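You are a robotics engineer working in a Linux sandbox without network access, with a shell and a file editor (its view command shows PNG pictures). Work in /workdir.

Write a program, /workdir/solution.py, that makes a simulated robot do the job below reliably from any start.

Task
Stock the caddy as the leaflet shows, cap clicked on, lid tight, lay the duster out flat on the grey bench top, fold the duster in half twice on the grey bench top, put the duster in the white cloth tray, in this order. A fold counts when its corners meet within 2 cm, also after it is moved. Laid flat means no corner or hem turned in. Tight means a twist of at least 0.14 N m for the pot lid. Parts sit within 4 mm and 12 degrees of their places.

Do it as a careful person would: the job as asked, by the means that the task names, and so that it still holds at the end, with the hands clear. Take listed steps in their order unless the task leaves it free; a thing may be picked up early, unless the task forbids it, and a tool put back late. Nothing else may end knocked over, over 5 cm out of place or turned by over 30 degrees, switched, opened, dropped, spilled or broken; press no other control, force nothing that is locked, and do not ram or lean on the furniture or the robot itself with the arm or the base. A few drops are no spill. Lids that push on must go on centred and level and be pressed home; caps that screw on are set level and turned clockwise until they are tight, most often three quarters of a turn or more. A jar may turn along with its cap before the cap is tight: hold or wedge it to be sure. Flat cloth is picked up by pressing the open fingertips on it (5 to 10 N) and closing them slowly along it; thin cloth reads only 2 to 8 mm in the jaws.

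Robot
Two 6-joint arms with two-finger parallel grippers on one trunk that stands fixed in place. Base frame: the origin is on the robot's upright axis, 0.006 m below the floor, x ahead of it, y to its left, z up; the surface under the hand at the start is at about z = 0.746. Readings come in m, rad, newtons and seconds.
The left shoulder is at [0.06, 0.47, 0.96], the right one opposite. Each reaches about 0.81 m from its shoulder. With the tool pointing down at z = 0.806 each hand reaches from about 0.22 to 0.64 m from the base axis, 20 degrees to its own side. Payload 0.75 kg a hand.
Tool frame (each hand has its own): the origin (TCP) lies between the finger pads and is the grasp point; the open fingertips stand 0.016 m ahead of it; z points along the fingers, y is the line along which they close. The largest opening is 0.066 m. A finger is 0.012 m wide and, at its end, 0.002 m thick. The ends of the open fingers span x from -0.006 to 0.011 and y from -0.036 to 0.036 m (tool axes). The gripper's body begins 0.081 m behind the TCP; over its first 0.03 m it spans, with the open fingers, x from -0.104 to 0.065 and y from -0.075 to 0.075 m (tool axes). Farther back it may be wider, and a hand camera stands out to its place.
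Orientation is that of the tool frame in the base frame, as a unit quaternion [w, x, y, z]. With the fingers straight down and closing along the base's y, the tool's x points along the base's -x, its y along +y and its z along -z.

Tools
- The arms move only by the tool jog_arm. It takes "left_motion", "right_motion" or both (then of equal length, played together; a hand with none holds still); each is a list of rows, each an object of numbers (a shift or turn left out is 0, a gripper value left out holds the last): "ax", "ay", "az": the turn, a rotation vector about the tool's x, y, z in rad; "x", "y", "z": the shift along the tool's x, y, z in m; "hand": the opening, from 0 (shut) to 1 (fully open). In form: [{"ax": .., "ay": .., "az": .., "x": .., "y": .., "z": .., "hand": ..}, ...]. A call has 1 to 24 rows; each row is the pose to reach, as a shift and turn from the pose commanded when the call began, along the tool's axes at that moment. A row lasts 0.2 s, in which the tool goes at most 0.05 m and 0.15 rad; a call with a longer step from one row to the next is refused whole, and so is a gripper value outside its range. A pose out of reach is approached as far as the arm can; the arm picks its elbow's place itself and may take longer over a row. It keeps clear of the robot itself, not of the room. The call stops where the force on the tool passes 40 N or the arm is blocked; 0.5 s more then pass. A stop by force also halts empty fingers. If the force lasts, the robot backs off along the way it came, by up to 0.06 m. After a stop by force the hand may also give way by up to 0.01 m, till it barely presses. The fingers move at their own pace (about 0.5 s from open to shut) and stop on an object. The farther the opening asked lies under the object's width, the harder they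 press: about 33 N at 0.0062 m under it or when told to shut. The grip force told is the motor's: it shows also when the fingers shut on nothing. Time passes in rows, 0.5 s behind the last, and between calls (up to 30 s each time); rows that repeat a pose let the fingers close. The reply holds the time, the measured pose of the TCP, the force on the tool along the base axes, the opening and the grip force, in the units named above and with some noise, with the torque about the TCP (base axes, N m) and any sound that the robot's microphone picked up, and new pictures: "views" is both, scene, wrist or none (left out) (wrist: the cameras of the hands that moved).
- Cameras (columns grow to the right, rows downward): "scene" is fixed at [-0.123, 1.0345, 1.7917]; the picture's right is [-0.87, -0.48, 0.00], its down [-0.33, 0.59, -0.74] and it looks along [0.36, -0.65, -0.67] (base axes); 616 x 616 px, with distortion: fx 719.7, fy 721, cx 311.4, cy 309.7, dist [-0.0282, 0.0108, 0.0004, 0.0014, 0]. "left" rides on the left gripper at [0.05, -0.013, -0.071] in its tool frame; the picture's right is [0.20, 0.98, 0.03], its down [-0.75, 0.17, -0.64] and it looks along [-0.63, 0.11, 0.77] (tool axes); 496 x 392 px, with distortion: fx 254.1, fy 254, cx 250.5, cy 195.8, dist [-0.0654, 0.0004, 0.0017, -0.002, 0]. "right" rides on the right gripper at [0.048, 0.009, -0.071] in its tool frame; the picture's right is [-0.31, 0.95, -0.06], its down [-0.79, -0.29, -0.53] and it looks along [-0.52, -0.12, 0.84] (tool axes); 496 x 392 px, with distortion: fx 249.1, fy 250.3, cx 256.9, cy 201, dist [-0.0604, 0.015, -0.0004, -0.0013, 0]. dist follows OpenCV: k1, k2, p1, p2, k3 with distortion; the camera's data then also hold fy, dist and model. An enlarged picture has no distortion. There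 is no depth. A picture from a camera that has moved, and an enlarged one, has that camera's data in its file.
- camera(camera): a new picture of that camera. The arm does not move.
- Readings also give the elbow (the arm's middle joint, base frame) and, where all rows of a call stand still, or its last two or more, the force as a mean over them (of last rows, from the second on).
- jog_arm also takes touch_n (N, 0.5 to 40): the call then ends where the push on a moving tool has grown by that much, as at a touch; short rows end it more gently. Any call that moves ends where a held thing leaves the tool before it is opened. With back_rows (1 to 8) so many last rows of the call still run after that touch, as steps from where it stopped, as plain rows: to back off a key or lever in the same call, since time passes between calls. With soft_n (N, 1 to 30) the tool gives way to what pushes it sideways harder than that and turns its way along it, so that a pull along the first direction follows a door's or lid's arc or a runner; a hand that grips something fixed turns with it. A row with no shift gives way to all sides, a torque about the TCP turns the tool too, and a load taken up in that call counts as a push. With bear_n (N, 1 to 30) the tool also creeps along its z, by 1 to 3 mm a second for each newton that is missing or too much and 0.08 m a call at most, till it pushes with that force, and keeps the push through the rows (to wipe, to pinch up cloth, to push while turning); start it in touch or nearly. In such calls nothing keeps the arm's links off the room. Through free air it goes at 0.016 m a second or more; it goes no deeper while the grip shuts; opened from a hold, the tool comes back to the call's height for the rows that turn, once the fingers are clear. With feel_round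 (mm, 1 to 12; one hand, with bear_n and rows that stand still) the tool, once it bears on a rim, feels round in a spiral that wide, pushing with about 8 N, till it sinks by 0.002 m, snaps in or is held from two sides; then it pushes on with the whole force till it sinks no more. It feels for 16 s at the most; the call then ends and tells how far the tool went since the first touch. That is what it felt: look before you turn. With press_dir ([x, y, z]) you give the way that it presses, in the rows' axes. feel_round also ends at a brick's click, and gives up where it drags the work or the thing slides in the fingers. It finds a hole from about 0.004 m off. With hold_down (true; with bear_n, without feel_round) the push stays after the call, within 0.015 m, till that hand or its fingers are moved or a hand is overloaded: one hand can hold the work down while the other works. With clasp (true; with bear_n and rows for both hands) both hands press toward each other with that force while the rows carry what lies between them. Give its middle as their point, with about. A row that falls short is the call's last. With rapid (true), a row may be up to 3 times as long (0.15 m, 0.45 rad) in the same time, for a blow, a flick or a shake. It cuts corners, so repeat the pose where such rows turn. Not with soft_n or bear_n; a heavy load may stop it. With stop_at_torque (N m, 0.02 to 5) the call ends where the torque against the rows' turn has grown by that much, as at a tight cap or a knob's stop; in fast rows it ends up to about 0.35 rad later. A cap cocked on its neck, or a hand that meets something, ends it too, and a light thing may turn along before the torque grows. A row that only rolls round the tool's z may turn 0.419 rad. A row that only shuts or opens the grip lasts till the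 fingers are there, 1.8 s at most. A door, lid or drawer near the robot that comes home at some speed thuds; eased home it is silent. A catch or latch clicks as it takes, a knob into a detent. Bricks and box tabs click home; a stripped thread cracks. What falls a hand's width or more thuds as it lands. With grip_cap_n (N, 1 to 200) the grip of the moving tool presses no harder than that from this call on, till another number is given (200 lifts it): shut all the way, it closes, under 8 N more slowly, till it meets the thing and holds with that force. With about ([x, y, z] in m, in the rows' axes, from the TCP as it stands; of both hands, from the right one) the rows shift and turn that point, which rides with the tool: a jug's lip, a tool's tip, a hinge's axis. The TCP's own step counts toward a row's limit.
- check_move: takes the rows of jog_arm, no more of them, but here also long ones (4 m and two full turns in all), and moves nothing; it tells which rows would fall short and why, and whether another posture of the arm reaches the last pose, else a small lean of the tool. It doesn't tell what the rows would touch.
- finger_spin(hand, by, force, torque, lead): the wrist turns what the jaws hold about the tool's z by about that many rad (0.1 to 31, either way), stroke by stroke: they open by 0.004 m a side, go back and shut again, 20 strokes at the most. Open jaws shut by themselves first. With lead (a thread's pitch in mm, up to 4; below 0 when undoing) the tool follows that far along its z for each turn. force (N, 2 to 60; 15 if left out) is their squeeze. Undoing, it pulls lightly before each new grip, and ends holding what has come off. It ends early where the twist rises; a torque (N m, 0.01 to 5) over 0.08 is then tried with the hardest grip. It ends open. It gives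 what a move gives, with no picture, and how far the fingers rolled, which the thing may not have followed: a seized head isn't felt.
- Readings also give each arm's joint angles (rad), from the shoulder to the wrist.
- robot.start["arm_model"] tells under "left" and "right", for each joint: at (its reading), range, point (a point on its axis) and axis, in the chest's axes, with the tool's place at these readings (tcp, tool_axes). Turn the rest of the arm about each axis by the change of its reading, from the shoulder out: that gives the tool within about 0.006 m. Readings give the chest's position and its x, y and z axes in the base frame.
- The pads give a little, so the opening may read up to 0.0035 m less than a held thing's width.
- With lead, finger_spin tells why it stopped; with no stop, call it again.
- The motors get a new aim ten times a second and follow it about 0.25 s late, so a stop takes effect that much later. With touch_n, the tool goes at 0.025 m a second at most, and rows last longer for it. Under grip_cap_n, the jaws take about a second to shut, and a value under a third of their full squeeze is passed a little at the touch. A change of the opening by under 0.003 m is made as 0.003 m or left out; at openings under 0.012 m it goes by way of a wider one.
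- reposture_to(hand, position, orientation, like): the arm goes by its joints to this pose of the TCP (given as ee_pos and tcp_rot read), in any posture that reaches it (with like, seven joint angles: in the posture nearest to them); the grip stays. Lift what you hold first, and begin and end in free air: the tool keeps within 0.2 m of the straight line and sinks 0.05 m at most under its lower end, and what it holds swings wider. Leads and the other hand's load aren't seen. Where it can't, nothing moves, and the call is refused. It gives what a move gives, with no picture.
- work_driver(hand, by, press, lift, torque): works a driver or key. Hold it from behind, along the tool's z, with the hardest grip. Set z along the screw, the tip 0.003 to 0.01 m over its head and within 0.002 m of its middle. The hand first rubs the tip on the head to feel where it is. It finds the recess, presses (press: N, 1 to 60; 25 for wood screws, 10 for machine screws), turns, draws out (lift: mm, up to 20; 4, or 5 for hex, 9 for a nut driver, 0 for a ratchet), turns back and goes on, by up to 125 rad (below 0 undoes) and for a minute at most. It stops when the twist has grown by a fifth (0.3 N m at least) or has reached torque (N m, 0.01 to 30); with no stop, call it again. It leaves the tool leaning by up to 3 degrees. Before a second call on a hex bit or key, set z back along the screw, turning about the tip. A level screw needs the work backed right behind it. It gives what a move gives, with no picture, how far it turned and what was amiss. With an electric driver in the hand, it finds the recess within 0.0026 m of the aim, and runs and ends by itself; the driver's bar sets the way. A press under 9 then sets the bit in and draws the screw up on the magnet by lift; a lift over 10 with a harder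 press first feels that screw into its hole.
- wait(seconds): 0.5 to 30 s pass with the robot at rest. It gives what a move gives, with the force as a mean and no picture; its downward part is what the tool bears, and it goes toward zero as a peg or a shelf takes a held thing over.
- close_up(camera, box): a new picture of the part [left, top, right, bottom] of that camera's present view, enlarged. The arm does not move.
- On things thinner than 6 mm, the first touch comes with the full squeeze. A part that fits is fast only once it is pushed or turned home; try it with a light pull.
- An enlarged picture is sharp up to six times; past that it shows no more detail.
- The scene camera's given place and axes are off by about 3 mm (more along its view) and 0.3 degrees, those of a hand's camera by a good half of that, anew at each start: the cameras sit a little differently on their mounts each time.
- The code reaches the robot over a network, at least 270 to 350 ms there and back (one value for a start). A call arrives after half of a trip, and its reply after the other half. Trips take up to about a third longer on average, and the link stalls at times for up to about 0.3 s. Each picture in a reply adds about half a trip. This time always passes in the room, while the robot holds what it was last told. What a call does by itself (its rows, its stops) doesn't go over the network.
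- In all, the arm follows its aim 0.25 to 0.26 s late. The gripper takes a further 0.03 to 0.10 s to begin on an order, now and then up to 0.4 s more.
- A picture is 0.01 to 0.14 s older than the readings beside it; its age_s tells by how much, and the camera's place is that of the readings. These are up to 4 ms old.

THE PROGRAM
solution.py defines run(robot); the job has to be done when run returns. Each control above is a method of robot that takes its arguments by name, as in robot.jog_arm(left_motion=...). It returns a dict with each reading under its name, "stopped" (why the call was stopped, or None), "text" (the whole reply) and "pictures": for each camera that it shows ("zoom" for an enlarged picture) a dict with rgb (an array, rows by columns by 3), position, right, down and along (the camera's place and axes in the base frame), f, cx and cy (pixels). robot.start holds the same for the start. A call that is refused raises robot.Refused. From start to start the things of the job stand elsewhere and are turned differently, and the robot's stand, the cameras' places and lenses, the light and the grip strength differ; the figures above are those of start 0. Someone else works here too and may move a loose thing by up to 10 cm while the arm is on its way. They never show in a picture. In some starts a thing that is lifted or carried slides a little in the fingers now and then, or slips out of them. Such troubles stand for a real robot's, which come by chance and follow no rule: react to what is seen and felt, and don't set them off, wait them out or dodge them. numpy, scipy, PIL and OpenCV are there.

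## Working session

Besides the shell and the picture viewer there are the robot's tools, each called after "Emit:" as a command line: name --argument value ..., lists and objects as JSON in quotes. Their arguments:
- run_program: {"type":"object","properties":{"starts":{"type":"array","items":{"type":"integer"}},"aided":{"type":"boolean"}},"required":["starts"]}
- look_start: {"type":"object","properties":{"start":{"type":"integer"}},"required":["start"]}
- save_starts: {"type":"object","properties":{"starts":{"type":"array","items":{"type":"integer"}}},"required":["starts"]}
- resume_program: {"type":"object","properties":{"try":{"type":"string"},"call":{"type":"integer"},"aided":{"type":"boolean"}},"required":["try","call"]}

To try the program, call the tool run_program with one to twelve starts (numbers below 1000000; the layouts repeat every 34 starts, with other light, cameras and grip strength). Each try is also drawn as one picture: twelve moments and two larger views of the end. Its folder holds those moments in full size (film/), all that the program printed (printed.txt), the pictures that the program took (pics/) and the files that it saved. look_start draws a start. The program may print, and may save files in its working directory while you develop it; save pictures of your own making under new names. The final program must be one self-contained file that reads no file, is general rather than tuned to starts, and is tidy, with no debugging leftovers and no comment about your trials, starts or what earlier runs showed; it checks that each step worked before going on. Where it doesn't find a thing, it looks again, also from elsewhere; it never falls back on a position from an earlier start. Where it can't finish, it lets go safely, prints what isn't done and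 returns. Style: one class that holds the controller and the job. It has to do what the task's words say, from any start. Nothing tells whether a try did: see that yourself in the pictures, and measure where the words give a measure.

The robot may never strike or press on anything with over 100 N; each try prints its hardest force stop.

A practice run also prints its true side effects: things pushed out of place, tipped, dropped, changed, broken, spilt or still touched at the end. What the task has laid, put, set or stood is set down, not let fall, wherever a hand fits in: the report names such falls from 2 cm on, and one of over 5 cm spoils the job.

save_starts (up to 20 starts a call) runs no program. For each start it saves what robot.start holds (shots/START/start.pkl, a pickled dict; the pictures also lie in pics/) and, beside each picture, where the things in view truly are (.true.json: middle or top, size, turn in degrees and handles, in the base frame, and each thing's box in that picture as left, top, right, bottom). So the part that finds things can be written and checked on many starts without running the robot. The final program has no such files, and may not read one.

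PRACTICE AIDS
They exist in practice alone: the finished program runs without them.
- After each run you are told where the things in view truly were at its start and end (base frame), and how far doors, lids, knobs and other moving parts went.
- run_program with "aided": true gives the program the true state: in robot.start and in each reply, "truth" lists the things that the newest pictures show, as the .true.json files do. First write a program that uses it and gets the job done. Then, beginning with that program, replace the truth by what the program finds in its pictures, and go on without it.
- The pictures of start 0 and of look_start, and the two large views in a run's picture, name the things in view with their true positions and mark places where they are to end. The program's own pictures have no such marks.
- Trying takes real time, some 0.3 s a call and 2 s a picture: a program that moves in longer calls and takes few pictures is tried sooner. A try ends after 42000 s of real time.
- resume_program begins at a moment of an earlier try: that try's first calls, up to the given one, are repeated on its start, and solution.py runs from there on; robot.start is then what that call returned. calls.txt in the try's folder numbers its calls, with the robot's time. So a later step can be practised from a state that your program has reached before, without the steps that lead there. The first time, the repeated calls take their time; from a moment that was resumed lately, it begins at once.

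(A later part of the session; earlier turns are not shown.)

```bash
cd /workdir && sed -n 420,890p src/70_cloth.py
```

```text
                        and carry(self.tool(hand, q), hand_points(0.0))[:, 2].min() > self.level + min(0.015, height - 0.01)):
                    break
            if part < hanging: self.note('   less hanging', hand, back, height, hanging, part)  #D
        return poses

    def hem_line(self, side, depth=DUSTER_SIZE[0]):
        """Where on a side of the site the held hem is to lie when so much cloth hangs from it."""
        spare = (depth - DUSTER_SIZE[0]) / 2
        return self.site @ pose(np.eye(3), [side * (DUSTER_SIZE[0] + spare - 0.024) / 2 - 0.012 + (side > 0) * 1.2 * spare,
                                            np.clip(-self.site[1, 3], -abs(spare), abs(spare)), 0])

    def hang(self, stances, side):
        """Lift the duster by the corners that the hands have pinched, and stretch the hem; gives the span of the hands."""
        self.snap('pinched', self.place["duster"][:3, 3], (0.3, 0.36, 0.02))  #D
        span, widest = np.clip(self.span() - 0.015, 0.18, 0.27), max(self.span() - 0.01, 0.31)
        reached, line = 0.0, self.hem_line(side)
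        self.place["duster"] = self.site
        lifted, aloft = self.raised(stances, 0.08), self.hem_poses(line, span, 0.16, 0.36, 1, -0.15)
        midway = {hand: pose(between(lifted[hand], aloft[hand], 0.6)[:3, :3], (lifted[hand] + aloft[hand])[:3, 3] / 2) for hand in HANDS}
        apart = (midway["right"] - midway["left"])[:3, 3]
        midway = self.raised(midway, 0.06, {hand: SENSE[hand] * unit(apart) for hand in HANDS}, (span - length(apart)) / 2)
        try:
            self.sweep([lifted, midway, aloft], 0.025)
        except RuntimeError:
            if self.tips("left")[2, 3] < midway["left"][2, 3]:
                self.sweep([lifted, self.raised(stances, 0.01)])
            raise
        while span < widest and self.span() > max(reached + 0.0108, span - 0.0075):
            self.check_hold(HANDS)
            span, reached = min(span + 0.015, widest), self.span()
            self.sweep([self.hem_poses(line, span, 0.16, 0.36, 1, -0.15)])
            self.note('   span', span, self.span(), self.force('left'), self.force('right'))  #D
        self.snap('hanging', self.site[:3, 3], (0.2, 0.4, 0.38))  #D
        self.check_hold(HANDS)
        return self.span()

    def fling(self, line, span, depth, swing_path):
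        """Swing the hanging duster, so that its lower hem lands on the far side of the site from a line, its edge leading."""
        rows = [self.hem_poses(line, span, depth - 0.024 + lead, depth + rise, 1, -0.15) for lead, rise in swing_path]
        self.sweep(rows[:1], 0.02)
        self.follow(self.joint_rows(rows[1:]), touching=True, rapid=True)
        self.snap('flung', self.site[:3, 3], (0.36, 0.4, 0.1))  #D

    def lay_hem(self, line, span, width):
        """Bring the held hem down to a line, its corners trailing outward, and stroke them out by so much."""
        self.sweep([*(self.hem_poses(line, span, *stop) for stop in LAYING),
                    self.hem_poses(line, span - 0.02, 0.005, 0.01, 0, 0.15), self.hem_poses(line, span, 0.0, 0.004, 0)], 0.012)
        self.snap('down', line[:3, 3], (0.3, span + 0.1, 0.02))  #D
        ends, side = self.hem_poses(line, span, 0.0, 0.0, 0), self.hem[2]
        ways = {hand: unit(side * line[:3, 0] - SENSE[hand] * line[:3, 1]) for hand in HANDS}
        self.stroke(ends, np.r_[0, np.linspace(0, width, 7), width], 3.0, ways)
        self.sweep([self.raised(ends, 0.07, ways, width / 2)], touching=False)

    def shed_duster(self):
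        """Part the hands, and lay down what they still hold of the duster, drawing it toward the site's near corners."""
        if self.hand_gap({}) < 0.02:
            way = unit(flat(np.subtract(*(carry(self.tool(hand), -0.1 * UP) for hand in HANDS))))
            self.sweep([{hand: shifted(self.tips(hand), 0.01 * UP - 0.025 * SENSE[hand] * way) for hand in HANDS}])
        holds = {hand: self.tips(hand) for hand in HANDS if self.holds_cloth(hand)}
        if any(tips[2, 3] > self.level + 0.07 for tips in holds.values()):
            stops = [{hand: pose(swing(tips[:3, 2], -UP) @ tips[:3, :3], self.site_corner(hand, side, 0.085) + way)
                      for hand, tips in holds.items()} for side, way in ((1, 0.25 * UP), (-1, 0.015 * UP - 0.04 * EX))]
            for hand in set(HANDS) - set(holds):
                self.go({hand: self.standby(hand)}, {})
            self.sweep(stops, 0.025)

    def spread(self, rim, widths):
        """Hang the duster by a hem and draw it over the site; a heap with no hem is pulled wider."""
        grips = self.reach_hem(rim, widths) if self.hangs or self.pulls > 1 else self.pull_out(rim)
        if not grips:
            return
        stances, outward, side = grips
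        self.pulls += 1
        stances = self.take_aim(stances, rim)
        self.hem, self.folds, self.hangs, self.pulls = grips, 0, self.hangs + 1, 0
        stances, gathered = self.pinch(stances, 0.036, 4.5, {hand: 1.5 * way for hand, way in outward.items()})
        span = self.hang(stances, side)
        depth = DUSTER_SIZE[int(span < 0.26)]
        line = self.hem_line(side, depth)
        self.note('LAY', depth, self.hangs % 2 == 0)  #D
        self.fling(line, span, depth, SWING if self.hangs % 2 else WHIP)
        self.lay_hem(line, span, min(gathered + 0.006, OPENING))

    # ------------------------------------------------------------ folding

    def lies_square(self, rim, folds):
        """Whether a rim is that of the duster with so many folds, with no corner or side dented by more than its ripples."""
        box, (least, most, dent) = rim_box(rim), FOLDED[folds]
        sides, ripples = length(np.roll(box, -1, 0) - box).reshape(2, 2), 0.0 if folds else 0.004 * ramp(self.hangs, 5, 12)
        return (((least < sides + ripples) & (sides < most)).all()
                and length(even_ring(box)[:, None] - rim).min(1).max() < dent + ripples / 2)

    @staticmethod
    def frame_of(rim, way):
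        """The middle of an oblong rim, with x along the sides that are nearest to a way."""
        box = rim_box(rim)
        sides = np.roll(box, -1, 0) - box
        along = max(unit(sides - np.roll(sides, 2, 0)), key=lambda side: side @ way)
        return pose(about_z(bearing(along)), box.mean(0))

    def corners_of(self, rim, side):
        """The corners at the near (-1) or far (1) end of an oblong rim, as frames whose x leads away from the robot."""
        axes, box = self.frame_of(rim, EX)[:3, :3], rim_box(rim)
        return {hand: pose(axes, box[(box @ axes @ [side, -SENSE[hand], 0]).argmax()]) for hand in HANDS}

    def track(self, corners):
        """Where the duster's far corners have got to."""
        area = np.vstack([carry(corner, box_corners((0.24, 0.14, 0))) for corner in corners.values()])
        views, found = [self.look("scene", area), *map(self.look, HANDS)], {}
        for hand, corner in corners.items():
            def pattern(x, y):
                out, far = np.maximum(x, -SENSE[hand] * y), np.maximum(np.abs(x), np.abs(y))
                return -np.clip(out / 0.001, -1, 1) * (np.abs(out) < 0.009) * (far < 0.045)

            grid = level_grid(carry(corner, 0.002 * UP), 0.09, 0.001)
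            score, frame = match_pattern(self.cloth_chart(views, grid), grid, pattern, 0.05, bearing(corner[:, 0]) + np.arange(-3, 4) * 0.07,
                                         length(grid - corner[:3, 3]) < 0.04)[0]
            found[hand] = shifted(corner, flat((frame - corner)[:3, 3]) * (score > 0.7))
            self.note('cloth track', hand, score, frame[:2, 3] * 1000, (frame - corner)[:2, 3] * 1000, self.own())  #D
        return found

    def side_hold(self, hand, corner, stop, steeper):
        """The pose of fingertips at a stop beside a corner, if the hand points down by so much more."""
        (along, inward, height, width, slant, slope, angle), sense = stop, SENSE[hand]
        way = heading(sense * (np.pi / 2 - slant))
        rotation = (about_y(angle) @ turn(0.85 * np.cos(angle) * np.cross(UP, way))
                    @ np.column_stack([sense * np.cross(UP, way), sense * UP, way]))
        rotation = turn((slope + steeper + np.arcsin(rotation[2, 2])) * unit(np.cross(UP, rotation[:, 2]))) @ rotation
        spot = [along, sense * (inward + 0.01 * steeper * ramp(angle, 0, 0.8)), height]
        tips = corner @ pose(rotation, spot) @ pose(np.eye(3), np.sign(np.cos(angle)) * sense * width / 2 * EY)
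        overturned = wrap(self.postures({hand: tips})[hand][5] - 2.89)
        return tips @ pose(about_z(-sense * overturned * (0 < overturned < 1.2)), 0)

    def side_room(self, hand, corner, stop):
        """How much room a hand has at a stop beside a corner, and how much steeper it has to be for that."""
        options = []
        for steeper in np.arange(6) * 0.1:
            q = self.postures({hand: self.side_hold(hand, corner, stop, steeper)})[hand]
            options.append((min(self.clearance(hand, q, round(stop[3], 3), ("duster", "bench")), joint_room(q) + 0.12), steeper))
            if options[-1][0] > 0.009:
                break
        return max(options)

    def side_path(self, corners, stops):
        """The stances of hands that go through some stops beside their corners and keep clear of the other things."""
        paths = [[self.side_hold(hand, corner, stop, steeper) for stop, steeper in
                  zip(stops, ndimage.maximum_filter1d([self.side_room(hand, corner, stop)[1] for stop in stops], 3))]
                 for hand, corner in corners.items()]
        return [dict(zip(corners, poses)) for poses in zip(*paths)]

    def side_stroke(self, corners, stops):
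        """Open or shut the hands as they go through some stops."""
        stops = np.vstack([stops, stops[-1]])
        self.press(self.side_path(corners, stops), stops[:, 3], 0.0)

    def arc(self):
        """The stops of hands that turn the duster's near end over for its next fold."""
        half, (slant, drawn, _) = DUSTER_SIZE[self.folds] / 2, FOLDS[self.folds]
        return np.array([(max(half - (half - END_INSET) * np.cos(angle) - drawn, END_INSET), ENTRY[-1, 1],
                          0.003 + 0.002 * (1 + self.folds) * angle + (half - END_INSET) * (0.81 * sine + 0.2 * sine ** 4),
                          0.0, slant, 0.83 + (slant - 0.5) * sine ** 2, min(angle, 0.97 * np.pi))
                         for angle in np.linspace(0, np.pi, 13) for sine in [np.sin(angle)]])

    def can_fold(self, corners, most=0.5):
        """Whether both hands have room to fold the duster by some near corners, being steeper by so much at most."""
        return all(room > 0.004 and steeper <= most for stop in [*self.arc()[-1] + LEAVING[3:], *ENTRY, *self.arc()]
                   for hand, corner in corners.items() for room, steeper in [self.side_room(hand, corner, stop)])

    def folding_place(self, start):
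        """The place nearest to a start where the once folded duster lies end on and leaves both hands room."""
        size, options = np.array([DUSTER_SIZE[1], DUSTER_SIZE[0] / 2, 0]), []
        for x, y, yaw in itertools.product(np.arange(0.405, 0.52, 0.015), np.arange(-7, 8) * 0.025, np.arange(-3, 4) * 0.15):
            frame = pose(about_z(yaw), [x, y, self.level])
            rim = carry(frame, even_ring(box_corners(size)[:4], 0.034))
            room = min(self.bench_margin(rim).min() + 0.012,
                       *(distance_to(name, place, rim).min() for name, place in self.place.items() if name != "duster"))
            reach = max(length(flat(carry(frame, size * [0.5, -0.5 * SENSE[hand], 0]) - SHOULDER[hand])) for hand in HANDS)
            if room > 0.006:
                options.append((5 * min(room, 0.03) - 3 * reach - length(frame[:3, 3] - start) - 0.1 * abs(yaw), frame))
        options.sort(key=lambda option: -option[0])
        for (doubt, most), (_, frame) in itertools.product(((0.02, 0.15), (0.01, 0.35), (0.0, 0.5)), options[:150]):
            if self.can_fold({hand: frame @ pose(np.eye(3), (size / 2 + doubt * EY) * [-1, -SENSE[hand], 0]) for hand in HANDS}, most):
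                self.note('folding place', most, frame[:2, 3], bearing(frame[:, 0]))  #D
                return frame
        raise RuntimeError("there is no room for the second fold")

    def swivel(self, rim, frame, goal):
        """Slide and turn the folded duster with both hands, so that a frame on it comes as far toward a goal as they allow."""
        for part, apart in itertools.product((1.0, 0.6, 0.3), (0.11, 0.09)):
            end = pose(between(frame, goal, part)[:3, :3], goal[:3, 3])
            moves, way = [between(frame, end, half) @ inverse(frame) for half in (0.5, 1.0)], np.sign(frame[1, 0] + goal[1, 0]) * EX
            pair = self.pair_up({hand: self.stances(hand, carry(frame, -apart * SENSE[hand] * way), ANY_WAY, moves) for hand in HANDS})
            if pair:
                self.note('SWIVEL', part, apart)  #D
                self.take_aim(pair[1], rim)
                self.place["duster"] = end
                return self.rub(pair[1], frame, end, 0.03, 3.0)
        raise RuntimeError("the duster is out of reach")

    def raise_rucks(self, stances, corners, slack):
        """Push up a ruck in each side of the duster; the fingertips stay on it."""
        outward = {hand: -corners[hand][:3, 0] for hand in stances}
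        self.touch_down(self.raised(stances, 0.0, outward, OPENING / 2), OPENING)
        self.stroke(stances, OPENING - slack * np.r_[0, 0, np.linspace(0, 1, 5), 1], 4.5, outward)

    def find_ruck(self, hand, corner):
        """Where the duster's side stands highest off the bench: how far from a corner, how far inward and how high."""
        along, heights = np.arange(0.04, 0.17, 0.0005), np.arange(-0.015, 0.035, 0.0005)
        view, grid = self.look(hand), carry(corner, along[:, None, None] * EX + np.outer(heights, UP))
        lit = sample(tint(view, "cloth") * view["hsv"][..., 1:].prod(2), project(view, grid))
        cloth = lit > 0.2 * lit.max()
        if cloth.any(1).mean() < 0.5:
            raise RuntimeError("the duster is not where it was")
        along, edge = along[cloth.any(1)], heights[cloth.argmax(1)][cloth.any(1)]
        foot = np.max([slope * along + np.percentile(edge - slope * along, 5) for slope in np.linspace(-0.2, 0.2, 21)], 0)
        room = ndimage.gaussian_filter1d(ndimage.minimum_filter1d(edge - foot, 13), 4)
        best, eye = (room * (np.abs(along - 0.1) < 0.04)).argmax(), carry(inverse(corner), view["eye"])
        im = (sample(view['image'], project(view, grid)) * 150).clip(0, 255).astype(np.uint8)[cloth.any(1)]; im[range(len(along)), ((foot + room + .015) / .0005).astype(int).clip(0, 99)] = (0, 0, 255); im[best, ::4] = (255, 0, 0); cv2.imwrite(f'fit_{self.n:03d}_ruck.jpg', cv2.resize(im.transpose(1, 0, 2)[::-1, :, ::-1], None, fx=2, fy=2))  #D
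        self.note('   ruck', hand, along[best], foot[best], room[best], self.own())  #D
        return along[best], foot[best] * abs(eye[1]) / (eye[2] - foot[best]), room[best]
< truncated lines 221-222 >
...hand):
        """Whether cloth lies on the tip of a hand's lower finger."""
        spots = [(0.002, -SENSE[hand] * self.width(hand) / 2, -back) for back in np.arange(0.0, 0.009, 0.001)]
        view = self.look(hand)
        self.note('   covered', hand, sample(tint(view, "cloth"), project(view, carry(self.tips(hand), spots)))); self.draw(view, lambda eye: [(np.array(spots),)], self.tips(hand), 'tip')  #D
        return sample(tint(view, "cloth"), project(view, carry(self.tips(hand), spots))).mean() > 0.5

    def enter_ruck(self, hand, stance, corner):
        """Take a hand off the ruck that it has raised and put a finger under it; a ruck that is too low is raised more."""
        for again in range(4):
            if again:
                self.hover_over(self.raised({hand: stance}, 0.06), OPENING, True)
                self.raise_rucks({hand: stance}, {hand: corner}, 0.018 + 0.004 * again)
            self.sweep([self.raised({hand: self.tips(hand)}, 0.05)], 0.015, touching=False)
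            outlook = self.side_path({hand: corner}, ENTRY[:2])
            self.hover_over(outlook[0], ENTRY[0, 3], True)
            self.sweep(outlook[1:], 0.012, touching=False)
            along, inward, height = self.find_ruck(hand, corner)
            if height > 0.004:
                entry = self.side_path({hand: corner}, ENTRY[2:-1] + [along - ENTRY[2, 0], inward] @ np.eye(2, 7))
                for stop in entry[:3]:
                    self.sweep([stop], 0.012, touching=False)
                    self.note('   near', (self.tips(hand) - stop[hand])[:3, 3] * 1000, self.force(hand))  #D
                self.sweep(entry[3:], 0.006)
                if self.finger_covered(hand):
                    return True
                self.sweep(entry[-2::-1], 0.012)
        return False

    def take_side(self, hand, corner):
        """Slide the finger that is under the duster's side to a corner, and shut the hand if it gets there.

        Gives the corner as it has come to lie and how far it stands out beyond the fingers.
        """
        for left in (1, 0):
            self.sweep(self.side_path({hand: corner}, ENTRY[-1:]), 0.008)
            end = self.overhang(hand, corner)
            self.note('   slid', hand, end, self.own())  #D
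            if end < END_INSET + 0.008 or not left:
                break
            corner = corner @ pose(np.eye(3), max(END_INSET - end, -0.025) * EX)
        if end < END_INSET + 0.016:
            self.side_stroke({hand: corner}, np.linspace(ENTRY[-1], self.arc()[0], 8))
        return corner, end

    def holds_layers(self, hand):
        """Whether a hand holds every layer of the duster: after the first fold, more than it held for that one."""
        if not self.holds_cloth(hand):
            return False
        width = np.mean([self.width(hand)] + [self.call("wait", seconds=0.5)[hand + "_grip_width"] for _ in range(3)])
        self.note('   layers', hand, width)  #D
        if not self.folds:
            self.ply = min(self.ply, max(width, 0.0016))
        return not self.folds or width > self.ply + 0.0003 - 0.0001 * self.pulls

    def take_sides(self, rim):
        """Take the duster's near corners from the sides, one hand after the other, so that one always holds it in place.

        Gives how each hand's own camera sees the duster shifted, the corners and how far they stand out; or None.
        """
        corners, near, ends = self.corners_of(rim, -1), {}, {}
        middle = between(*corners.values(), 0.5)

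        def keeps_to_its_half(hand, tips):
            return (SENSE[hand] * carry(inverse(middle) @ tips, hand_points(OPENING) - TIPS)[:, 1]).max() < -0.008

        pair = self.pair_up({hand: [option for option in self.stances(hand, carry(corner, [0.13, 0.014 * SENSE[hand], 0]), corner[:3, 0])
                                    if keeps_to_its_half(hand, option[1][0])] for hand, corner in corners.items()})
        if not pair:
            raise RuntimeError("the duster's sides are out of reach")
        stances = self.take_aim(pair[1], rim)
        aims = {hand: tips @ inverse(pair[1][hand]) for hand, tips in stances.items()}
        self.raise_rucks(stances, corners, 0.022 - 0.004 * self.folds)
        for hand in HANDS:
            if self.enter_ruck(hand, stances[hand], aims[hand] @ corners[hand]):
                near[hand], ends[hand] = self.take_side(hand, aims[hand] @ corners[hand])
            if not self.holds_layers(hand):
                self.pulls += 1
                for other, corner in near.items():
                    self.leave_sides({other: corner}, self.arc()[0] + self.width(other) * np.eye(7)[3])
                self.note('NO GRIP', hand)  #D
                return self.sweep([self.raised({other: self.tips(other) for other in HANDS}, 0.05)], touching=False)
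        return aims, near, ends

    def leave_sides(self, corners, stop):
        """Open the hands at a stop and draw them out to the sides."""
        self.side_stroke(corners, stop + LEAVING[:3])
        self.sweep(self.side_path(corners, stop + LEAVING[3:]), 0.012, touching=False)

    def overhang(self, hand, corner):
        """How far the duster's end stands out beyond the finger that is under it near a corner."""
        finger = flat(carry(self.tips(hand), -SENSE[hand] * self.width(hand) / 2 * EY)) + (self.level + 0.005) * UP
        beyond = np.arange(0.08, 0.0, -0.001)
        grid = carry(pose(corner[:3, :3], finger), np.outer(np.arange(0, 0.022, 0.002), SENSE[hand] * EY) - beyond[:, None, None] * EX)
        covered = np.median(self.cloth_chart([self.look(hand)], grid), 1) > 0.3
        return beyond[covered.argmax()] if covered.any() else 0.0

    def fold(self, rim):
        """Take the duster's near end from both sides and turn it over onto the far end."""
        arc, grips = self.arc(), self.take_sides(rim)
        if not grips:
            return
        aims, near, ends = grips
        for hand in HANDS: self.note('GRIP', hand, self.width(hand), ends[hand], self.in_tool(hand))  #D
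        for done, lifted in ((0, 2), (2, 6)):
            self.sweep(self.side_path(near, arc[done + 1:lifted + 1]), 0.014)
            if not all(map(self.holds_cloth, HANDS)):
                self.note('NO HOLD', lifted)  #D
                self.sweep(self.side_path(near, arc[lifted - 1::-1]), 0.014)
                return self.leave_sides(near, arc[0])
        _, drawn, offset = FOLDS[self.folds]
        far = {hand: aims[hand] @ corner @ pose(np.eye(3), offset - (arc[-1, 0] + ends[hand]) * EX)
               for hand, corner in self.track(self.corners_of(rim - 0.8 * drawn * near["left"][:3, 0], 1)).items()}
        self.place["duster"] = between(*far.values(), 0.5) @ pose(about_z(-np.pi / (2 - self.folds)), (0.75 * DUSTER_SIZE[self.folds] - drawn) * EX)
        self.folds, self.pulls = self.folds + 1, 0
        self.sweep(self.side_path(far, arc[7:]), 0.013)
        self.snap('down', self.place["duster"][:3, 3], (0.3, 0.38, 0.1)); self.note('steeper', [[round(self.side_room(h, far[h], s)[1] * 10) for s in arc] for h in HANDS])  #D
        self.leave_sides(far, arc[-1])

    def fold_duster(self):
        """Lay the duster out flat and fold it twice; each look at it tells what is to be done next."""
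        for _ in range(30):
            rim = self.see_duster()
            self.mark('seen')  #D
            folds = next((folds for folds in range(self.folds + 1) if self.lies_square(rim, folds)), None)
            if folds is None:
                self.spread(rim, DUSTER_SIZE[:2])
                continue
            self.folds, near = folds, self.corners_of(rim, -1)
            if folds == 2:
                return
            if (length((near["left"] - near["right"])[:, 3]) < 0.31) == folds and self.can_fold(near):
                self.fold(rim)
            elif folds:
                frame = self.frame_of(rim, self.place["duster"][:3, 0])
                self.swivel(rim, frame, self.folding_place(frame[:3, 3]))
            else:
                self.spread(rim, DUSTER_SIZE[1:2])
        raise RuntimeError("the duster is not folded")

    # ------------------------------------------------------------ putting away

    def find_tray(self):
        """Take the tray's place and turn from above."""
        if "tray" not in self.place:
            self.locate("tray")
        guess = self.place["tray"]
        hand, outline = self.nearer_hand(guess[:3, 3]), outline_of("tray")
        views = [self.look("scene", self.extent("tray", margin=0.1))]
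        if self.hover(hand, guess[:3, 3], 0.42):
            views.append(self.look(hand))
        centres = level_grid(guess[:3, 3], 0.11, 0.008).reshape(-1, 3)
        guesses = [frame @ pose(about_z(yaw), 0) for view in views for yaw in (0, np.pi / 2)
                   for _, frame in likely_poses(view, outline, centres, np.arange(0, np.pi, 0.08), 0.006)[:1]]
        score, frame = max((polish(views, outline, guess, [0, 0, 0.05, 0.008, 0.008, 0], 0 * UP) for guess in guesses),
                           key=lambda entry: entry[0])
        self.note('tray', score, self.miss('tray', frame), np.degrees(bearing(frame[:, 0])))  #D
        for view in views: self.draw(view, outline, frame, 'tray')  #D
        self.place["tray"] = frame

    def shove(self, rim, hand, goal):
        """Slide and turn the folded duster with one hand, as far toward a pose as the arm allows."""
        frame = self.frame_of(rim, self.place["duster"][:3, 0])
        step = six_of(inverse(frame) @ goal)
        for part in (1.0, 0.6, 0.3, 0.0):
            goal = frame @ nudge(step * [0, 0, part, 1, 1, 0])
            moves = [between(frame, goal, part) @ inverse(frame) for part in (0.5, 1.0)]
            for _, path in self.stances(hand, frame[:3, 3], ANY_WAY, moves):
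                stances = {hand: path[0]}
                self.take_aim(stances, rim)
                self.place["duster"] = goal
                return self.rub(stances, frame, goal, 0.06, 3.0)
        raise RuntimeError("the duster is out of reach")

    def towpath(self, nose, via):
        """The poses of the folded duster's nose as it is towed by way of a place into the middle of the tray."""
        middle = self.place["tray"][:3, 3]
        way = unit(middle - via)
        for _ in range(3):
            stops = np.array([nose[:3, 3], carry(nose, 0.04 * EX), via, middle + 0.077 * way])
            gone = np.r_[0, np.cumsum(length(np.diff(stops, axis=0)))]
            spots = np.transpose([np.interp(np.linspace(0, gone[-1], 40), gone, column) for column in stops.T])
            poses = [nose]
            for spot in spots[1:]:
                way = unit(spot - carry(poses[-1], -0.09 * EX))
                poses.append(pose(about_z(bearing(way)), spot))
        return poses

    def tow_duster(self, rim, hand):
        """Take the folded duster by its last crease and draw it over the rim into the tray."""
        tray, frame = self.place["tray"], self.frame_of(rim, self.place["duster"][:3, 0])
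        nose = frame @ pose(np.eye(3), (DUSTER_SIZE[1] / 4 - 0.036) * EX)
        vias = tray[:3, 3] + np.vstack([far * heading(np.arange(48) * np.pi / 24) for far in (0.06, 0.1, 0.15, 0.2)])
        paths = [self.towpath(nose, via) for via in vias
                 if length(flat(via - SHOULDER[hand])) < 0.72 and unit(tray[:3, 3] - via) @ unit(via - nose[:3, 3]) > -0.2]
        for path in sorted(paths, key=lambda path: abs(path[-1][:3, 0] @ tray[:3, 1]) + 30 * length(path[20][:3, 3] - path[19][:3, 3])):
            gone = np.arange(40) * length(path[20][:3, 3] - path[19][:3, 3])
            heights = np.minimum(0.016 + 0.7 * gone, np.interp(gone[::-1], (0.0, 0.012, 0.025, 0.045), (0.008, 0.045, 0.07, 0.09)))
            moves = [shifted(stop, height * UP) @ inverse(nose) for stop, height in zip(path, heights)]
            options = self.stances(hand, nose[:3, 3], nose[:3, 0], [shifted(stop, 0.04 * UP) @ inverse(nose) for stop in path[3::4]])
            if options:
                break
        else:
            raise RuntimeError("the tray is out of reach")
        self.note('tow', path[-1][:3, 0] @ tray[:3, 1], [p[:2, 3] for p in path[::13]], 'lean', np.arccos(-options[0][1][0][2, 2]))  #D
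        tips = shifted(self.take_aim({hand: options[0][1][0]}, rim)[hand], 0.005 * UP)
        self.pinch({hand: pose(turn(0.1 * nose[:3, 1]) @ tips[:3, :3], tips[:3, 3])}, 0.048, 3.0, {hand: nose[:3, 0]})
        self.snap('gripped', frame[:3, 3], (0.3, 0.2, 0.04))  #D
        self.place["duster"] = pose(path[-1][:3, :3], tray[:3, 3])
        self.sweep([{hand: move @ tips} for move in moves], 0.016)
        self.play({hand: [self.aim[hand]] * 3}, {hand: 0.03})
        self.sweep([self.raised({hand: self.tips(hand)}, 0.08)], touching=False)

    def see_in_tray(self, hand):
        """The duster's rim as a hand's camera sees it from above, if its middle is in the tray."""
        middle = self.place["tray"][:3, 3] + TRAY_FLOOR * UP
        if not self.hover(hand, middle, 0.36):
            raise RuntimeError("the tray is out of reach")
        view, grid = self.look(hand), level_grid(middle + 0.008 * UP, 0.24, 0.0015)
        self.place["tray"] = polish([view], outline_of("tray"), self.place["tray"], [0, 0, 0.03, 0.004, 0.004, 0], 0 * UP)[1]
        rim = rim_of(np.maximum(self.cloth_chart([view], grid), 0), grid - 0.008 * UP)
        if rim is not None: self.cloth_note([view], rim)  #D
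        return rim if rim is not None and length(rim.mean(0) - middle) < 0.08 else None

    def put_away(self):
        """Turn the folded duster's last crease toward the tray, tow it in and slide it clear of the walls."""
        self.find_tray()
        hand, tray = self.nearer_hand(self.place["tray"][:3, 3]), self.place["tray"]
        start = carry(self.site, [-0.01, -0.06 * SENSE[hand], 0])
        entry = min(carry(tray, [0.12 * EX, -0.12 * EX]), key=lambda end: length(end - start))
        start = pose(about_z(bearing(entry - start)), start)
        for attempt in range(8):
            rim = self.see_in_tray(hand) if length(self.place["duster"][:3, 3] - tray[:3, 3]) < 0.1 else None
            if rim is not None:
                tray = self.place["tray"]
                self.note('in tray', outside_box(*carry(inverse(tray), rim).T[:2], TRAY_SIZE).max())  #D
                if outside_box(*carry(inverse(tray), rim).T[:2], TRAY_SIZE).max() < (0.0 if self.mishaps or attempt > 4 else -0.006):
                    return
                self.shove(rim, hand, tray @ pose(about_z(np.pi * (tray[:3, 0] @ self.place["duster"][:3, 0] < 0)), 0))
                continue
            rim = self.see_duster()
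            miss = six_of(inverse(start) @ self.frame_of(rim, self.place["duster"][:3, 0]))
            if abs(miss[2]) < 0.3 and length(miss[3:]) < 0.04:
                self.tow_duster(rim, hand)
            else:
                self.shove(rim, hand, start)
        raise RuntimeError("the duster is not in the tray")
```

```bash
cd /workdir && cat src/90_job.py && cat dev/harness.py && cat build.py
```

```text
    # ------------------------------------------------------------ the job

    def recover(self):
        """After a mishap: note what the hands have lost, and raise them."""
        self.call("wait", seconds=1.0)
        if self.site is not None:
            self.shed_duster()
        for hand in HANDS:
            if self.held[hand] and not self.holds(hand, self.held[hand][0]):
                name, spot = self.held[hand][0], flat(self.load_pose(hand)[:3, 3])
                self.held[hand], self.lost[name] = None, spot + self.level * UP
                if name != "cap" and length(spot - flat(self.seat(name)[:3, 3])) < 0.02:
                    self.seated.append(name)
            if not self.held[hand]:
                self.set_jaws(hand, self.width(hand) + 0.012)
            tool = self.tool(hand)
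            tips = carry(tool, TIPS)
            if tips[2] < self.level + 0.15:
                raised = self.within_reach(hand, tool[:3, :3], flat(tips) + (self.level + 0.17) * UP)
                if self.tips(OTHER[hand])[2, 3] > self.level + 0.19:
                    self.make_room(hand, [self.posture(hand, raised)])
                self.slide(hand, raised)
        if "caddy" in self.lost:
            self.refind_caddy()
            del self.lost["caddy"]

    def achieve(self, step, tries):
        """Do a step, again if something goes wrong."""
        for self.mishaps in range(tries):
            try:
                if self.mishaps:
                    self.recover()
                return step()
            except (RuntimeError, self.robot.Refused) as error:
                self.note('FAILED', getattr(step, '__name__', None) or step.args, error)  #D
                trouble = error
        raise RuntimeError(trouble)

    def prepare(self):
        """Find the things and calibrate the arms."""
        self.find_caddy()
        self.find_bench()
        self.survey(STANDING, self.bench[:3, 3], 1)
        for hand in (OTHER[self.stocker], self.stocker):
            self.travel(OTHER[hand], self.resting_posture(OTHER[hand], away_from=self.caddy_corners() + 0.2 * UP))
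            if not self.calibrate(hand):
                raise RuntimeError(f"the {hand} hand's camera doesn't see the caddy")
        if self.refind_caddy() > 0.004:
            raise RuntimeError("the caddy was moved")
        missing = [name for name in STANDING if name not in self.place]
        if missing:
            self.survey(missing, self.place["caddy"][:3, 3] / 2 + self.bench[:3, 3] / 2 - 0.1 * EX, 8)

    def locate(self, name):
        """Find a thing whose place is not known."""
        near = self.lost.get(name, self.bench[:3, 3])
        if name in BARS:
            if name not in self.lost and "rest" not in self.place:
                self.locate("rest")
            near = self.lost.pop(name, None)
            self.find_bars([bar for bar in BARS if bar not in self.seated],
                           self.place["rest"][:3, 3] if near is None else near)
        else:
            self.survey([name], near, 9 + 5 * self.mishaps)
        if name not in self.place:
            raise RuntimeError(f"the {name} was not found")

    def stock(self, name):
        hand, helper = self.stocker, OTHER[self.stocker]
        for _ in range(8):
            if name in self.seated:
                return self.check_seat(name)
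            if self.held[hand]:
                self.fit_in(hand)
            elif self.held[helper]:
                (self.hand_over if name in BARS else self.put_aside)(helper)
            elif name in self.place:
                (self.fetch_bar if name in BARS else self.fetch)(name)
            else:
                self.locate(name)
        raise RuntimeError(f"the {name} is not in its place")

    def withdraw(self):
        """Set down what the hands still hold and take them clear of the work."""
        self.recover()
        for hand in HANDS:
            if self.held[hand]:
                self.put_aside(hand)
        self.park(np.vstack([self.extent(name) for name in self.place] or [self.level * UP]))

    def steps(self):
        """The job's steps in their order: what is to be done, the method for it and its number of tries."""
        yield "find the things", self.prepare, 4
        for name in SEATS:
            yield f"put the {name} in its place", functools.partial(self.stock, name), 14
            if name == "lid":
                yield "tighten the lid", self.tighten_lid, 4
        yield "make room for the duster", self.clear_site, 4
        yield "lay out and fold the duster", self.fold_duster, 12
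        yield "put the duster in the tray", self.put_away, 5
        yield "put the caddy back", self.return_caddy, 2

    def work(self):
        steps = list(self.steps())
        try:
            while steps:
                self.achieve(*steps[0][1:])
                self.mark({13: 'cal', 7: 'tight', 4: 'stocked', 3: 'site', 2: 'folded', 1: 'away', 0: 'end'}.get(len(steps) - 1, 'part'))  #D
                del steps[0]
        except Exception as error:
            self.note(traceback.format_exc())  #D
            print(f"Stopped: {error}. Not done: {'; '.join(step[0] for step in steps)}.")
        try:
            self.achieve(self.withdraw, 3)
        except RuntimeError as error:
            print(f"The hands are not clear: {error}.")


def run(robot):
    Job(robot).work()
import pickle, time, os, traceback
np.set_printoptions(suppress=True, linewidth=220, precision=2)
TRUE = dict(caddy='care caddy', can='spray can', pot='grease pot', oil='oil bottle', brush='wire brush', rod='brass rod', stone='polishing stone', cap='can cap', lid='pot lid', duster='duster', tray='white cloth tray', rest='tool rest', bench='grey bench top', leaflet='leaflet')
V = {}
class Dev(Job):
    def __init__(self, robot, state=None):
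        self.log = []; self.n = 0; self.truth = {t['name']: t for t in robot.start.get('truth', [])}; self.t0 = time.time()
        if state is None: Job.__init__(self, robot)
        else:
            self.__dict__.update(pickle.load(open(state, 'rb'))); self.robot = robot; self.now.update(robot.start); self.__dict__.setdefault('going', {h: np.zeros(6) for h in HANDS}); self.__dict__.setdefault('lost', {}); self.__dict__.setdefault('folds', 0); self.clicked = False; self.__dict__.setdefault('pulls', 0); self.__dict__.setdefault('ply', 0.0018); self.__dict__.setdefault('turned_over', False); self.__dict__.setdefault('hangs', 0); self.__dict__.setdefault('smoothed', []); self.__dict__.setdefault('random', np.random.default_rng(0)); self.stocker = 'left'; self.__dict__.setdefault('mishaps', 0); self.__dict__.setdefault('lid_turn', 0); self.__dict__.setdefault('caddy_home', self.place['caddy']); self.grey = {(c, z): self.grey.get((c, z), self.grey.get(c)).copy() for c in self.wide for z in (False, True)}
    def call(self, control, **k):
        t = time.time(); aim = {h: self.aim[h].copy() for h in HANDS}
        r = Job.call(self, control, **k); self.n += 1
        self.truth.update({t['name']: t for t in r.get('truth', [])})
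        e = dict(n=self.n, control=control, args=k, reply={a: b for a, b in r.items() if a != 'pictures'}, real=time.time() - t, aim=aim, tool={h: self.tool(h) for h in HANDS}, q=dict(self.q))
        if 'camera' in k: e['frame'] = self.camera_frame(k['camera']); e['grey'] = self.grey[k['camera'], control == 'close_up'].copy()
        self.log.append(e)
        extra = [l for l in r['text'].split('\n') if not l.startswith(('time', 'left_', 'right_', 'chest', 'left joints', 'right joints', 'stops so far', 'stopped in')) and 'stops so far' not in l and 'of its own' not in l and l.strip() not in ('', 'taken')]
        if extra or r['stopped']: self.note('   >>', control, r['stopped'], '|', ' / '.join(extra))
        return r
    def note(self, *a):
        with open('notes.txt', 'a') as f: print(f"[{self.n} {self.now.get('time')}]", *[round(float(x), 4) if isinstance(x, (float, np.floating)) else x for x in a], file=f)
    def mark(self, name):
        d = {k: v for k, v in self.__dict__.items() if k not in ('robot', 'log', 't0')}; d['now'] = {k: v for k, v in self.now.items() if k != 'pictures'}
        pickle.dump(d, open(f'state_{self.n}_{name}.pkl', 'wb')); self.note('MARK', name, 'real', round(time.time() - self.t0), 'cpu', round(time.process_time()))
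        V['looks'] = V.get('looks', 999) - (name == 'seen')
        if not V['looks']: raise KeyError('enough')
        if name == 'seen' and not self.folds and time.time() - self.t0 > V.get('limit', 1e9): raise KeyError('time')
    def true(self, name):
        t = self.truth.get(TRUE[name]) or self.truth.get('cloth tray' if name == 'tray' else '')
        return t
    def adopt_truth(self, names=('can','pot','oil','cap','lid','tray','rest','leaflet')):
        c = self.true('caddy'); self.off = self.place['caddy'][:3, 3] - (np.array(c['centre']) - [0, 0, .015])
        for n in names:
            t = self.truth.get('cloth tray') if n == 'tray' else self.true(n)
            if t is None: continue
            p = np.array(t['centre']) + self.off; p[2] = self.level; R = about_z(np.radians(t.get('yaw', 0)))
            if n == 'leaflet': p = p - R @ [0, .085, 0]
            self.place[n] = pose(R, p)
    def to_true(self):
        c = self.caddy0; return pose(about_z(np.radians(c[0]['yaw'])), np.array(c[0]['centre']) - [0, 0, .015]) @ inverse(c[1])
    def miss(self, name, frame):
        if not hasattr(self, 'caddy0'): self.caddy0 = (self.true('caddy'), self.place['caddy'])
        t = self.truth.get('cloth tray') if name == 'tray' else self.true(name)
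        if not t or not self.caddy0[0]: return ''
        c = np.array(t['centre']); mine = carry(self.to_true(), self.extent(name, frame).mean(0))
        return 'vs truth', ((mine - c) * 1000).round(1).tolist(), t.get('yaw'), t.get('tilt')
    def draw(self, view, outline, frame, tag):
        im = (view['image'] * 150).clip(0, 255).astype(np.uint8)[..., ::-1].copy()
        for o, f in zip(*((outline, frame) if isinstance(outline, list) else ([outline], [frame]))):
            for e in o(carry(inverse(f), view['eye'])):
                for p in project(view, carry(f, e[0])): cv2.circle(im, tuple(int(v) for v in np.clip(p, -9, 9999) + .5), 1, (255, 0, 255), -1)
        cv2.imwrite(f'fit_{self.n:03d}_{len(os.listdir(".")):03d}_{tag}.jpg', im)
    def cloth_note(self, views, rim, tag='cloth'):
        d = self.true('duster'); c = np.r_[(rim.min(0) + rim.max(0))[:2] / 2, self.level]; H = .26; cell = .0013
        g = level_grid(c, H, cell)[::-1, ::-1].transpose(1, 0, 2); ims = [sample(v['image'], project(v, g)) for v in views]; im = (np.where((g[..., 1:2] > c[1]), ims[0], ims[-1]) * 150).clip(0, 255).astype(np.uint8)[..., ::-1].copy()
        P = lambda p: (int((H - p[1] + c[1]) / cell + .5), int((H - p[0] + c[0]) / cell + .5))
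        for p in rim[::4]: im[min(P(p)[1], len(im) - 1), min(P(p)[0], len(im) - 1)] = (255, 0, 255)
        for t, b, a, s in rim_corners(rim): cv2.putText(im, f'{s:.1f}', P(t - .012 * (a + b)), 0, .35, (255, 255, 255))
        box = rim_box(rim); own = []
        if d:
            own = carry(inverse(self.to_true()), np.array(d['own_corners']))
            for i, p in enumerate(own): cv2.circle(im, P(p), 2, (255, 0, 0), -1); cv2.putText(im, str(i), P(p), 0, .4, (255, 0, 0))
            own = ((own - self.level * UP) * 1000).round().astype(int).tolist()
        cv2.putText(im, f'{os.getcwd()[-11:]} {self.n} {d and d.get("lies_open")}', (3, 14), 0, .45, (255, 255, 255))
        cv2.imwrite(f'fit_{self.n:03d}_{tag}.jpg', im)
        self.note(tag, 'area', round(ring_area(rim) / .0972, 3), 'sides', (length(np.roll(box, -1, 0) - box) * 1000).round(), 'dent', round(1000 * length(even_ring(box)[:, None] - rim).min(1).max()), '|', d and (d.get('lies_open'), round(1000 * (d['top_z'] - self.caddy0[0]['centre'][2] + .015))), own, own and d['lies_open'] < .6 and ('GAP', [int(length(np.array(own[a]) - own[b])) for a, b in ((0, 3), (1, 2), (0, 1), (2, 3), (0, 2), (1, 3))]) or '')
    def own(self):
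        d = self.true('duster')
        return d and ((carry(inverse(self.to_true()), np.array(d['own_corners'])) - self.level * UP) * 1000).round().astype(int).tolist()
    def in_tool(self, h):
        o = self.own()
        if o: p = carry(inverse(self.tips(h)), np.array(o) / 1000 + self.level * UP); return (p[length(p) < .08] * 1000).round().astype(int).tolist()
    def snap(self, tag, p, s=(.11, .11, .04)):
        if V.get('snap', 1): self.look('scene', p + box_corners(s)); self.note('   SNAP', tag, self.own(), [self.width(h) for h in HANDS], [int((self.tips(h)[2, 3] - self.level) * 1e3) for h in HANDS])
    def peek(self, h, *a):
        p, q = (carry(self.tool(k), hand_points(round(self.width(k), 3))) for k in HANDS)
        if V.get('snap', 1): self.look(h)
        self.note('   SNAP' if V.get('snap', 1) else '   peek', h, self.own(), self.width(h), round(length(p[:, None] - q).min() * 1000), self.force(h), *a)
    def done(self): pickle.dump(self.log, open('log.pkl', 'wb'))
def find_state(robot):
    import glob
    if not robot.start.get('time'): return None
    best = []
    for f in glob.glob('/workdir/runs/*/state_*.pkl'):
        if not any(k in f for k in globals().get('MARKS', ('stocked',))): continue
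        now = pickle.load(open(f, 'rb'))['now']
        best.append((abs(now['time'] - robot.start['time']) * .002 + sum(length(np.array(now[h + '_ee_pos']) - robot.start[h + '_ee_pos']) for h in HANDS), -os.path.getmtime(f), f))
    open('notes.txt', 'a').write(f'STATE {min(best)}\n')
    return min(best)[2]
def run(robot):
    job = Dev(robot, globals().get('STATE') or find_state(robot))
    try: experiment(job)
    except Exception: job.note(traceback.format_exc()); print(traceback.format_exc()[-200:])
    finally: job.done()
def next_variant():
    L = open('/workdir/tmp/queue.txt').read().strip().split('\n'); open('/workdir/tmp/queue.txt', 'w').write('\n'.join(L[1:] + L[:1]))
    open('notes.txt', 'a').write('VARIANT ' + L[0] + '\n'); return eval('dict(' + L[0] + ')')
def at_call(j, run, n):
    j.n = n
    for h in HANDS: j.q[h] = j.read_joints(h)
    j.aim = [e for e in pickle.load(open(f'/workdir/runs/{run}/log.pkl', 'rb')) if e['n'] == n + 1][0]['aim']
"""Join the source parts into solution.py; with an experiment file, add the development harness."""
import sys,glob,re
parts=''.join(open(f).read() for f in sorted(glob.glob('/workdir/src/[0-9]*.py')))
if len(sys.argv)>1:
    text=parts+'\n'+open('/workdir/dev/harness.py').read()
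    open('/workdir/dev/lib.py','w').write(text)
    if sys.argv[1]!='-': open('/workdir/solution.py','w').write(text+'\n'+open(sys.argv[1]).read())
else:
    open('/workdir/solution.py','w').write(''.join(l for l in parts.splitlines(True) if not l.rstrip().endswith('#D')))
def lint():
    import ast,glob,collections,builtins
    t=ast.parse(''.join(open(f).read() for f in sorted(glob.glob('/workdir/src/[0-9]*.py'))))
    cls=[n for n in t.body if isinstance(n,ast.ClassDef)][0];M={}
    for body in (t.body,cls.body):
        for k,c in collections.Counter(n.name for n in body if isinstance(n,ast.FunctionDef)).items():
            if c>1: print('DUPLICATE',k)
    M={n.name:n for n in cls.body if isinstance(n,ast.FunctionDef)}
    A=[n for n in ast.walk(cls) if isinstance(n,ast.Attribute) and isinstance(n.value,ast.Name) and n.value.id=='self']
    known=set(M)|{n.attr for n in A if isinstance(n.ctx,ast.Store)}|{'note','mark','snap','peek','true','draw','miss','own','cloth_note','n','to_true'}
    for k in {n.attr for n in A}-known: print('UNKNOWN',k)
    print('unused:',set(M)-{n.attr for n in A}-{'__init__'},{n.name for n in t.body if isinstance(n,ast.FunctionDef)}-{n.id for n in ast.walk(t) if isinstance(n,ast.Name)})
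    for c in ast.walk(cls):
        if isinstance(c,ast.Call) and c.func in A and c.func.attr in M and not any(isinstance(a,ast.Starred) for a in c.args):
            f=M[c.func.attr];n=len(f.args.args)-(not f.decorator_list)
            if (len(c.args)>n and not f.args.vararg) or len(c.args)+len(c.keywords)<n-len(f.args.defaults): print('ARGS',c.func.attr,c.lineno)
lint()
```

```bash
cd /workdir && sed -n 1,140p src/10_head.py
```

```text
"""Stock the mould care caddy, then spread, fold and put away the duster.

All lengths are in metres and all poses are 4 x 4 matrices.  The work frame is
the base frame as the scene camera sees it; both arms are calibrated into it by
looking at the caddy, whose shape is known.
"""
import functools
import itertools

import cv2
import numpy as np
from scipy import ndimage
from scipy.optimize import least_squares

EX, EY, UP = np.eye(3)
HANDS = ("left", "right")
OTHER = {"left": "right", "right": "left"}

# The arms.  The left one counts its three rolling joints the other way round.
SENSE = {"left": -1.0, "right": 1.0}
SHOULDER = {"left": np.array([0.06, 0.47, 0.96]), "right": np.array([0.06, -0.47, 0.96])}
UPPER_ARM, FOREARM, HAND_LENGTH, ELBOW_SET = 0.30586, 0.3, 0.19975, 0.19595
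JOINTS = [0, 1, 3, 4, 5, 6]
JOINT_LOW = np.array([-2.2, -1.2, 0.5, -2.85, 0.22, -2.85])
JOINT_HIGH = np.array([2.2, 1.14, 2.72, 2.85, 2.0, 2.85])
SWEEP_RANGE = np.array([[-2.2, -1.2, 0.6, -2.92, 0.15, -2.92], [2.2, 1.18, 2.79, 2.92, 2.03, 2.92]])
JOINT_SPARE = np.array([0.5, 0.075, 0.15, 0.18, 0.15, 0.18])
FRICTION_LAG = np.array([0.0025, 0.012, 0.0075, 0.005, 0.004, 0.0035])
GRAVITY_LAG = np.array([0.0, 0.01, 0.008, 0.0, 0.003, 0.0])
STIFFNESS = np.array([150.0, 265.0, 227.0, 78.0, 37.0, 10.0])
PLATFORM_EDGE, PLATFORM_TOP = 0.172, 0.885
OPENING = 0.066
TIP = 0.016
TIPS = np.array([0.003, 0.0, TIP])
PADS = np.array([0.003, 0.0, 0.01])

# The things.  Each has its origin in the middle of its foot and z along its axis.
BENCH_HEIGHT = 0.74
BENCH_SIZE = (1.18, 0.68)
TRAY_SIZE, TRAY_FLOOR = (0.24, 0.19, 0.025), 0.004
DUSTER_SIZE = np.array([0.272, 0.354, 0.0])
DUSTER_AREA = DUSTER_SIZE[0] * DUSTER_SIZE[1]
HEM_INSET, END_INSET = 0.03, 0.02
ANY_WAY = np.array([[np.cos(angle), np.sin(angle), 0.0] for angle in np.arange(6) * np.pi / 6])
# The swing that sets the hanging duster down: the hands' lead over the landing place, and their height less the duster's.
SWING = [(-0.086, -0.002), (-0.026, -0.002), (0.034, -0.002), (-0.002, -0.029), (-0.038, -0.057), (-0.064, -0.093),
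         (-0.082, -0.115), (-0.094, -0.129)]
WHIP = [(-0.15, 0.0), (-0.075, -0.005), (-0.013, -0.003), (-0.092, -0.034), (-0.087, -0.105), (-0.115, -0.14)]
# The hands' way down to a hem's place: how far back, how high, how much the duster hangs, the twist.
LAYING = [(0.14, 0.13, 1.0), (0.09, 0.08, 0.85, 0.18), (0.025, 0.055, 0.5, 0.18), (0.002, 0.028, 0.1, 0.25)]
# The stops of a hand that comes from the duster's side: the place of its lower fingertip (from a corner along that side,
# inward and up), its opening, how far it points ahead and down, and how far it has turned over.
ENTRY = np.array([(*spot, 0.05, -0.3, 0.68, 0.0) for spot in [
    (0.12, -0.027, 0.033), (0.12, -0.027, 0.012), (0.105, -0.027, 0.005), (0.105, -0.016, 0.004), (0.105, -0.006, 0.004),
    (0.105, 0.013, 0.004), (0.08, 0.023, 0.004), (END_INSET, 0.019, 0.003)]])
LEAVING = np.array([(0.0, 0.0, 0.0, 0.0), (0.0, 0.0, 0.0, 0.014), (0.0, 0.0, 0.0, 0.024), (0.0, -0.02, 0.01, 0.024),
                    (0.0, -0.04, 0.06, 0.024)]) @ np.eye(4, 7)
# For each fold: how far the hands point ahead, how far they draw the duster in as they lift it, and where they lay its
# end from the other one, to allow for the way that the layers creep when they are carried.
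FOLDS = [(0.05, 0.05, np.array([-0.005, -0.002, 0.0])), (-0.15, 0.075, np.array([0.003, 0.0, 0.0]))]
# The duster's rim with no, one and two folds: its least and most length and width, and its deepest dent.
FOLDED = [((0.346, 0.2675), (0.374, 0.292), 0.0112), ((0.338, 0.118), (0.37, 0.147), 0.018), ((0.16, 0.122), (0.19, 0.156), 0.018)]
REST_SIZE = (0.08, 0.13, 0.012)
REST_PLATE, REST_RAIL, RAIL_AT = (0.08, 0.13, 0.004), (0.008, 0.13, 0.012), 0.028
LEAFLET_WIDTH = 0.42
LEAFLET_RISE = np.array([0.0, 0.146, 0.267])
CADDY_SIZE = (0.19, 0.096, 0.03)
BOXES = {"caddy": CADDY_SIZE, "tray": TRAY_SIZE, "rest": REST_SIZE, "duster": (0.19, 0.19, 0.055)}
HOLES = {"pot": (0.058, 0.018, 0.023), "oil": (-0.005, 0.018, 0.01485),
         "can": (-0.064, 0.018, 0.01835), "stone": (0.058, -0.031, 0.00935),
         "rod": (-0.005, -0.031, 0.00785), "brush": (-0.064, -0.031, 0.00835)}
RADIUS = {"can": 0.0175, "oil": 0.014, "pot": 0.022, "cap": 0.0175, "lid": 0.0235,
          "brush": 0.007, "rod": 0.006, "stone": 0.006}
HEIGHT = {"can": 0.101, "oil": 0.1, "pot": 0.052, "cap": 0.027, "lid": 0.0125,
          "brush": 0.112, "rod": 0.11, "stone": 0.1}
GRIP_AT = {"can": 0.064, "oil": 0.046, "pot": 0.037, "cap": 0.014, "lid": 0.009,
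           "brush": 0.072, "rod": 0.086, "stone": 0.078}
TOW_AT, TOW_LAG = {"can": 0.054, "lid": 0.006}, 0.025
LOW_GRIP_AT = {"brush": 0.038, "rod": 0.048, "stone": 0.042}
# The parts in the leaflet's order: their hole, and the heights of their foot when it
# is home, when it meets the rim and when it is clear of what it goes into or onto.
SEATS = {"can": ("can", 0.007, 0.03, 0.03), "oil": ("oil", 0.007, 0.03, 0.03),
         "pot": ("pot", 0.007, 0.03, 0.03), "cap": ("can", 0.087, 0.094, 0.108),
         "lid": ("pot", 0.0535, 0.059, 0.059), "brush": ("brush", 0.007, 0.03, 0.03),
         "rod": ("rod", 0.007, 0.03, 0.03), "stone": ("stone", 0.007, 0.03, 0.03)}
STANDING = ("leaflet", "duster", "tray", "rest", "lid", "cap", "can", "oil", "pot")
LEANS = (0.0, 0.2, -0.2, 0.35, -0.4, 0.5, 0.65, 0.8, 0.95)
# Coloured bands: radius, from, to, colour, whether the lower and the upper face have it too.
BANDS = {"can": [(0.0176, 0.025, 0.074, "green", False, False), (0.005, 0.101, 0.101, "any", False, True)],
         "oil": [(0.014, 0.001, 0.058, "orange", True, True)],
         "pot": [(0.017, 0.052, 0.052, "yellow", False, True)],
         "cap": [(0.0175, 0.0, 0.0265, "green", True, True)],
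         "lid": [(0.0235, 0.0, 0.012, "red", True, True)]}
# The bars: number of sides, length of the sided part, its colour.
BARS = {"brush": (8, 0.08, "red"), "rod": (6, 0.11, "brass"), "stone": (4, 0.1, "slate")}
NOZZLE = [(0.0078, 0.069, 0.078, "black", True, True), (0.0017, 0.088, 0.1, "black", False, True)]
POT_WALL = [(0.0216, 0.001, 0.036, "any", True, False)]
BRISTLES = [(0.0062, 0.086, 0.112, "brass", False, True)]
# Colours after white balance: hue and its tolerance in degrees, least saturation.
HUES = {"blue": (216, 26, 0.28), "green": (136, 32, 0.2), "red": (1, 22, 0.33),
        "orange": (28, 19, 0.38), "yellow": (42, 21, 0.21), "wood": (34, 24, 0.2), "brass": (42, 21, 0.56),
        "cloth": (38, 30, 0.3), "maroon": (325, 58, 0.17)}
LOOK_ALIKES = (("can", "cap"), ("oil", "pot", "rest", "rod"), ("pot", "duster"), ("lid", "brush"))


# ---------------------------------------------------------------- geometry

def unit(v):
    v = np.asarray(v, float)
    return v / (np.linalg.norm(v, axis=-1, keepdims=True) + 1e-12)


def length(v):
    return np.linalg.norm(v, axis=-1)


def flat(v):
    return np.asarray(v) * [1.0, 1.0, 0.0]


def bearing(v):
    return np.arctan2(v[1], v[0])


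def heading(angle):
    return np.stack([np.cos(angle), np.sin(angle), np.zeros_like(angle, float)], -1)


def wrap(angle):
    return (angle + np.pi) % (2 * np.pi) - np.pi


def ramp(value, start, end):
    return np.clip((value - start) / (end - start), 0.0, 1.0)


def turn(vector):
    return cv2.Rodrigues(np.array(vector, float))[0]
```

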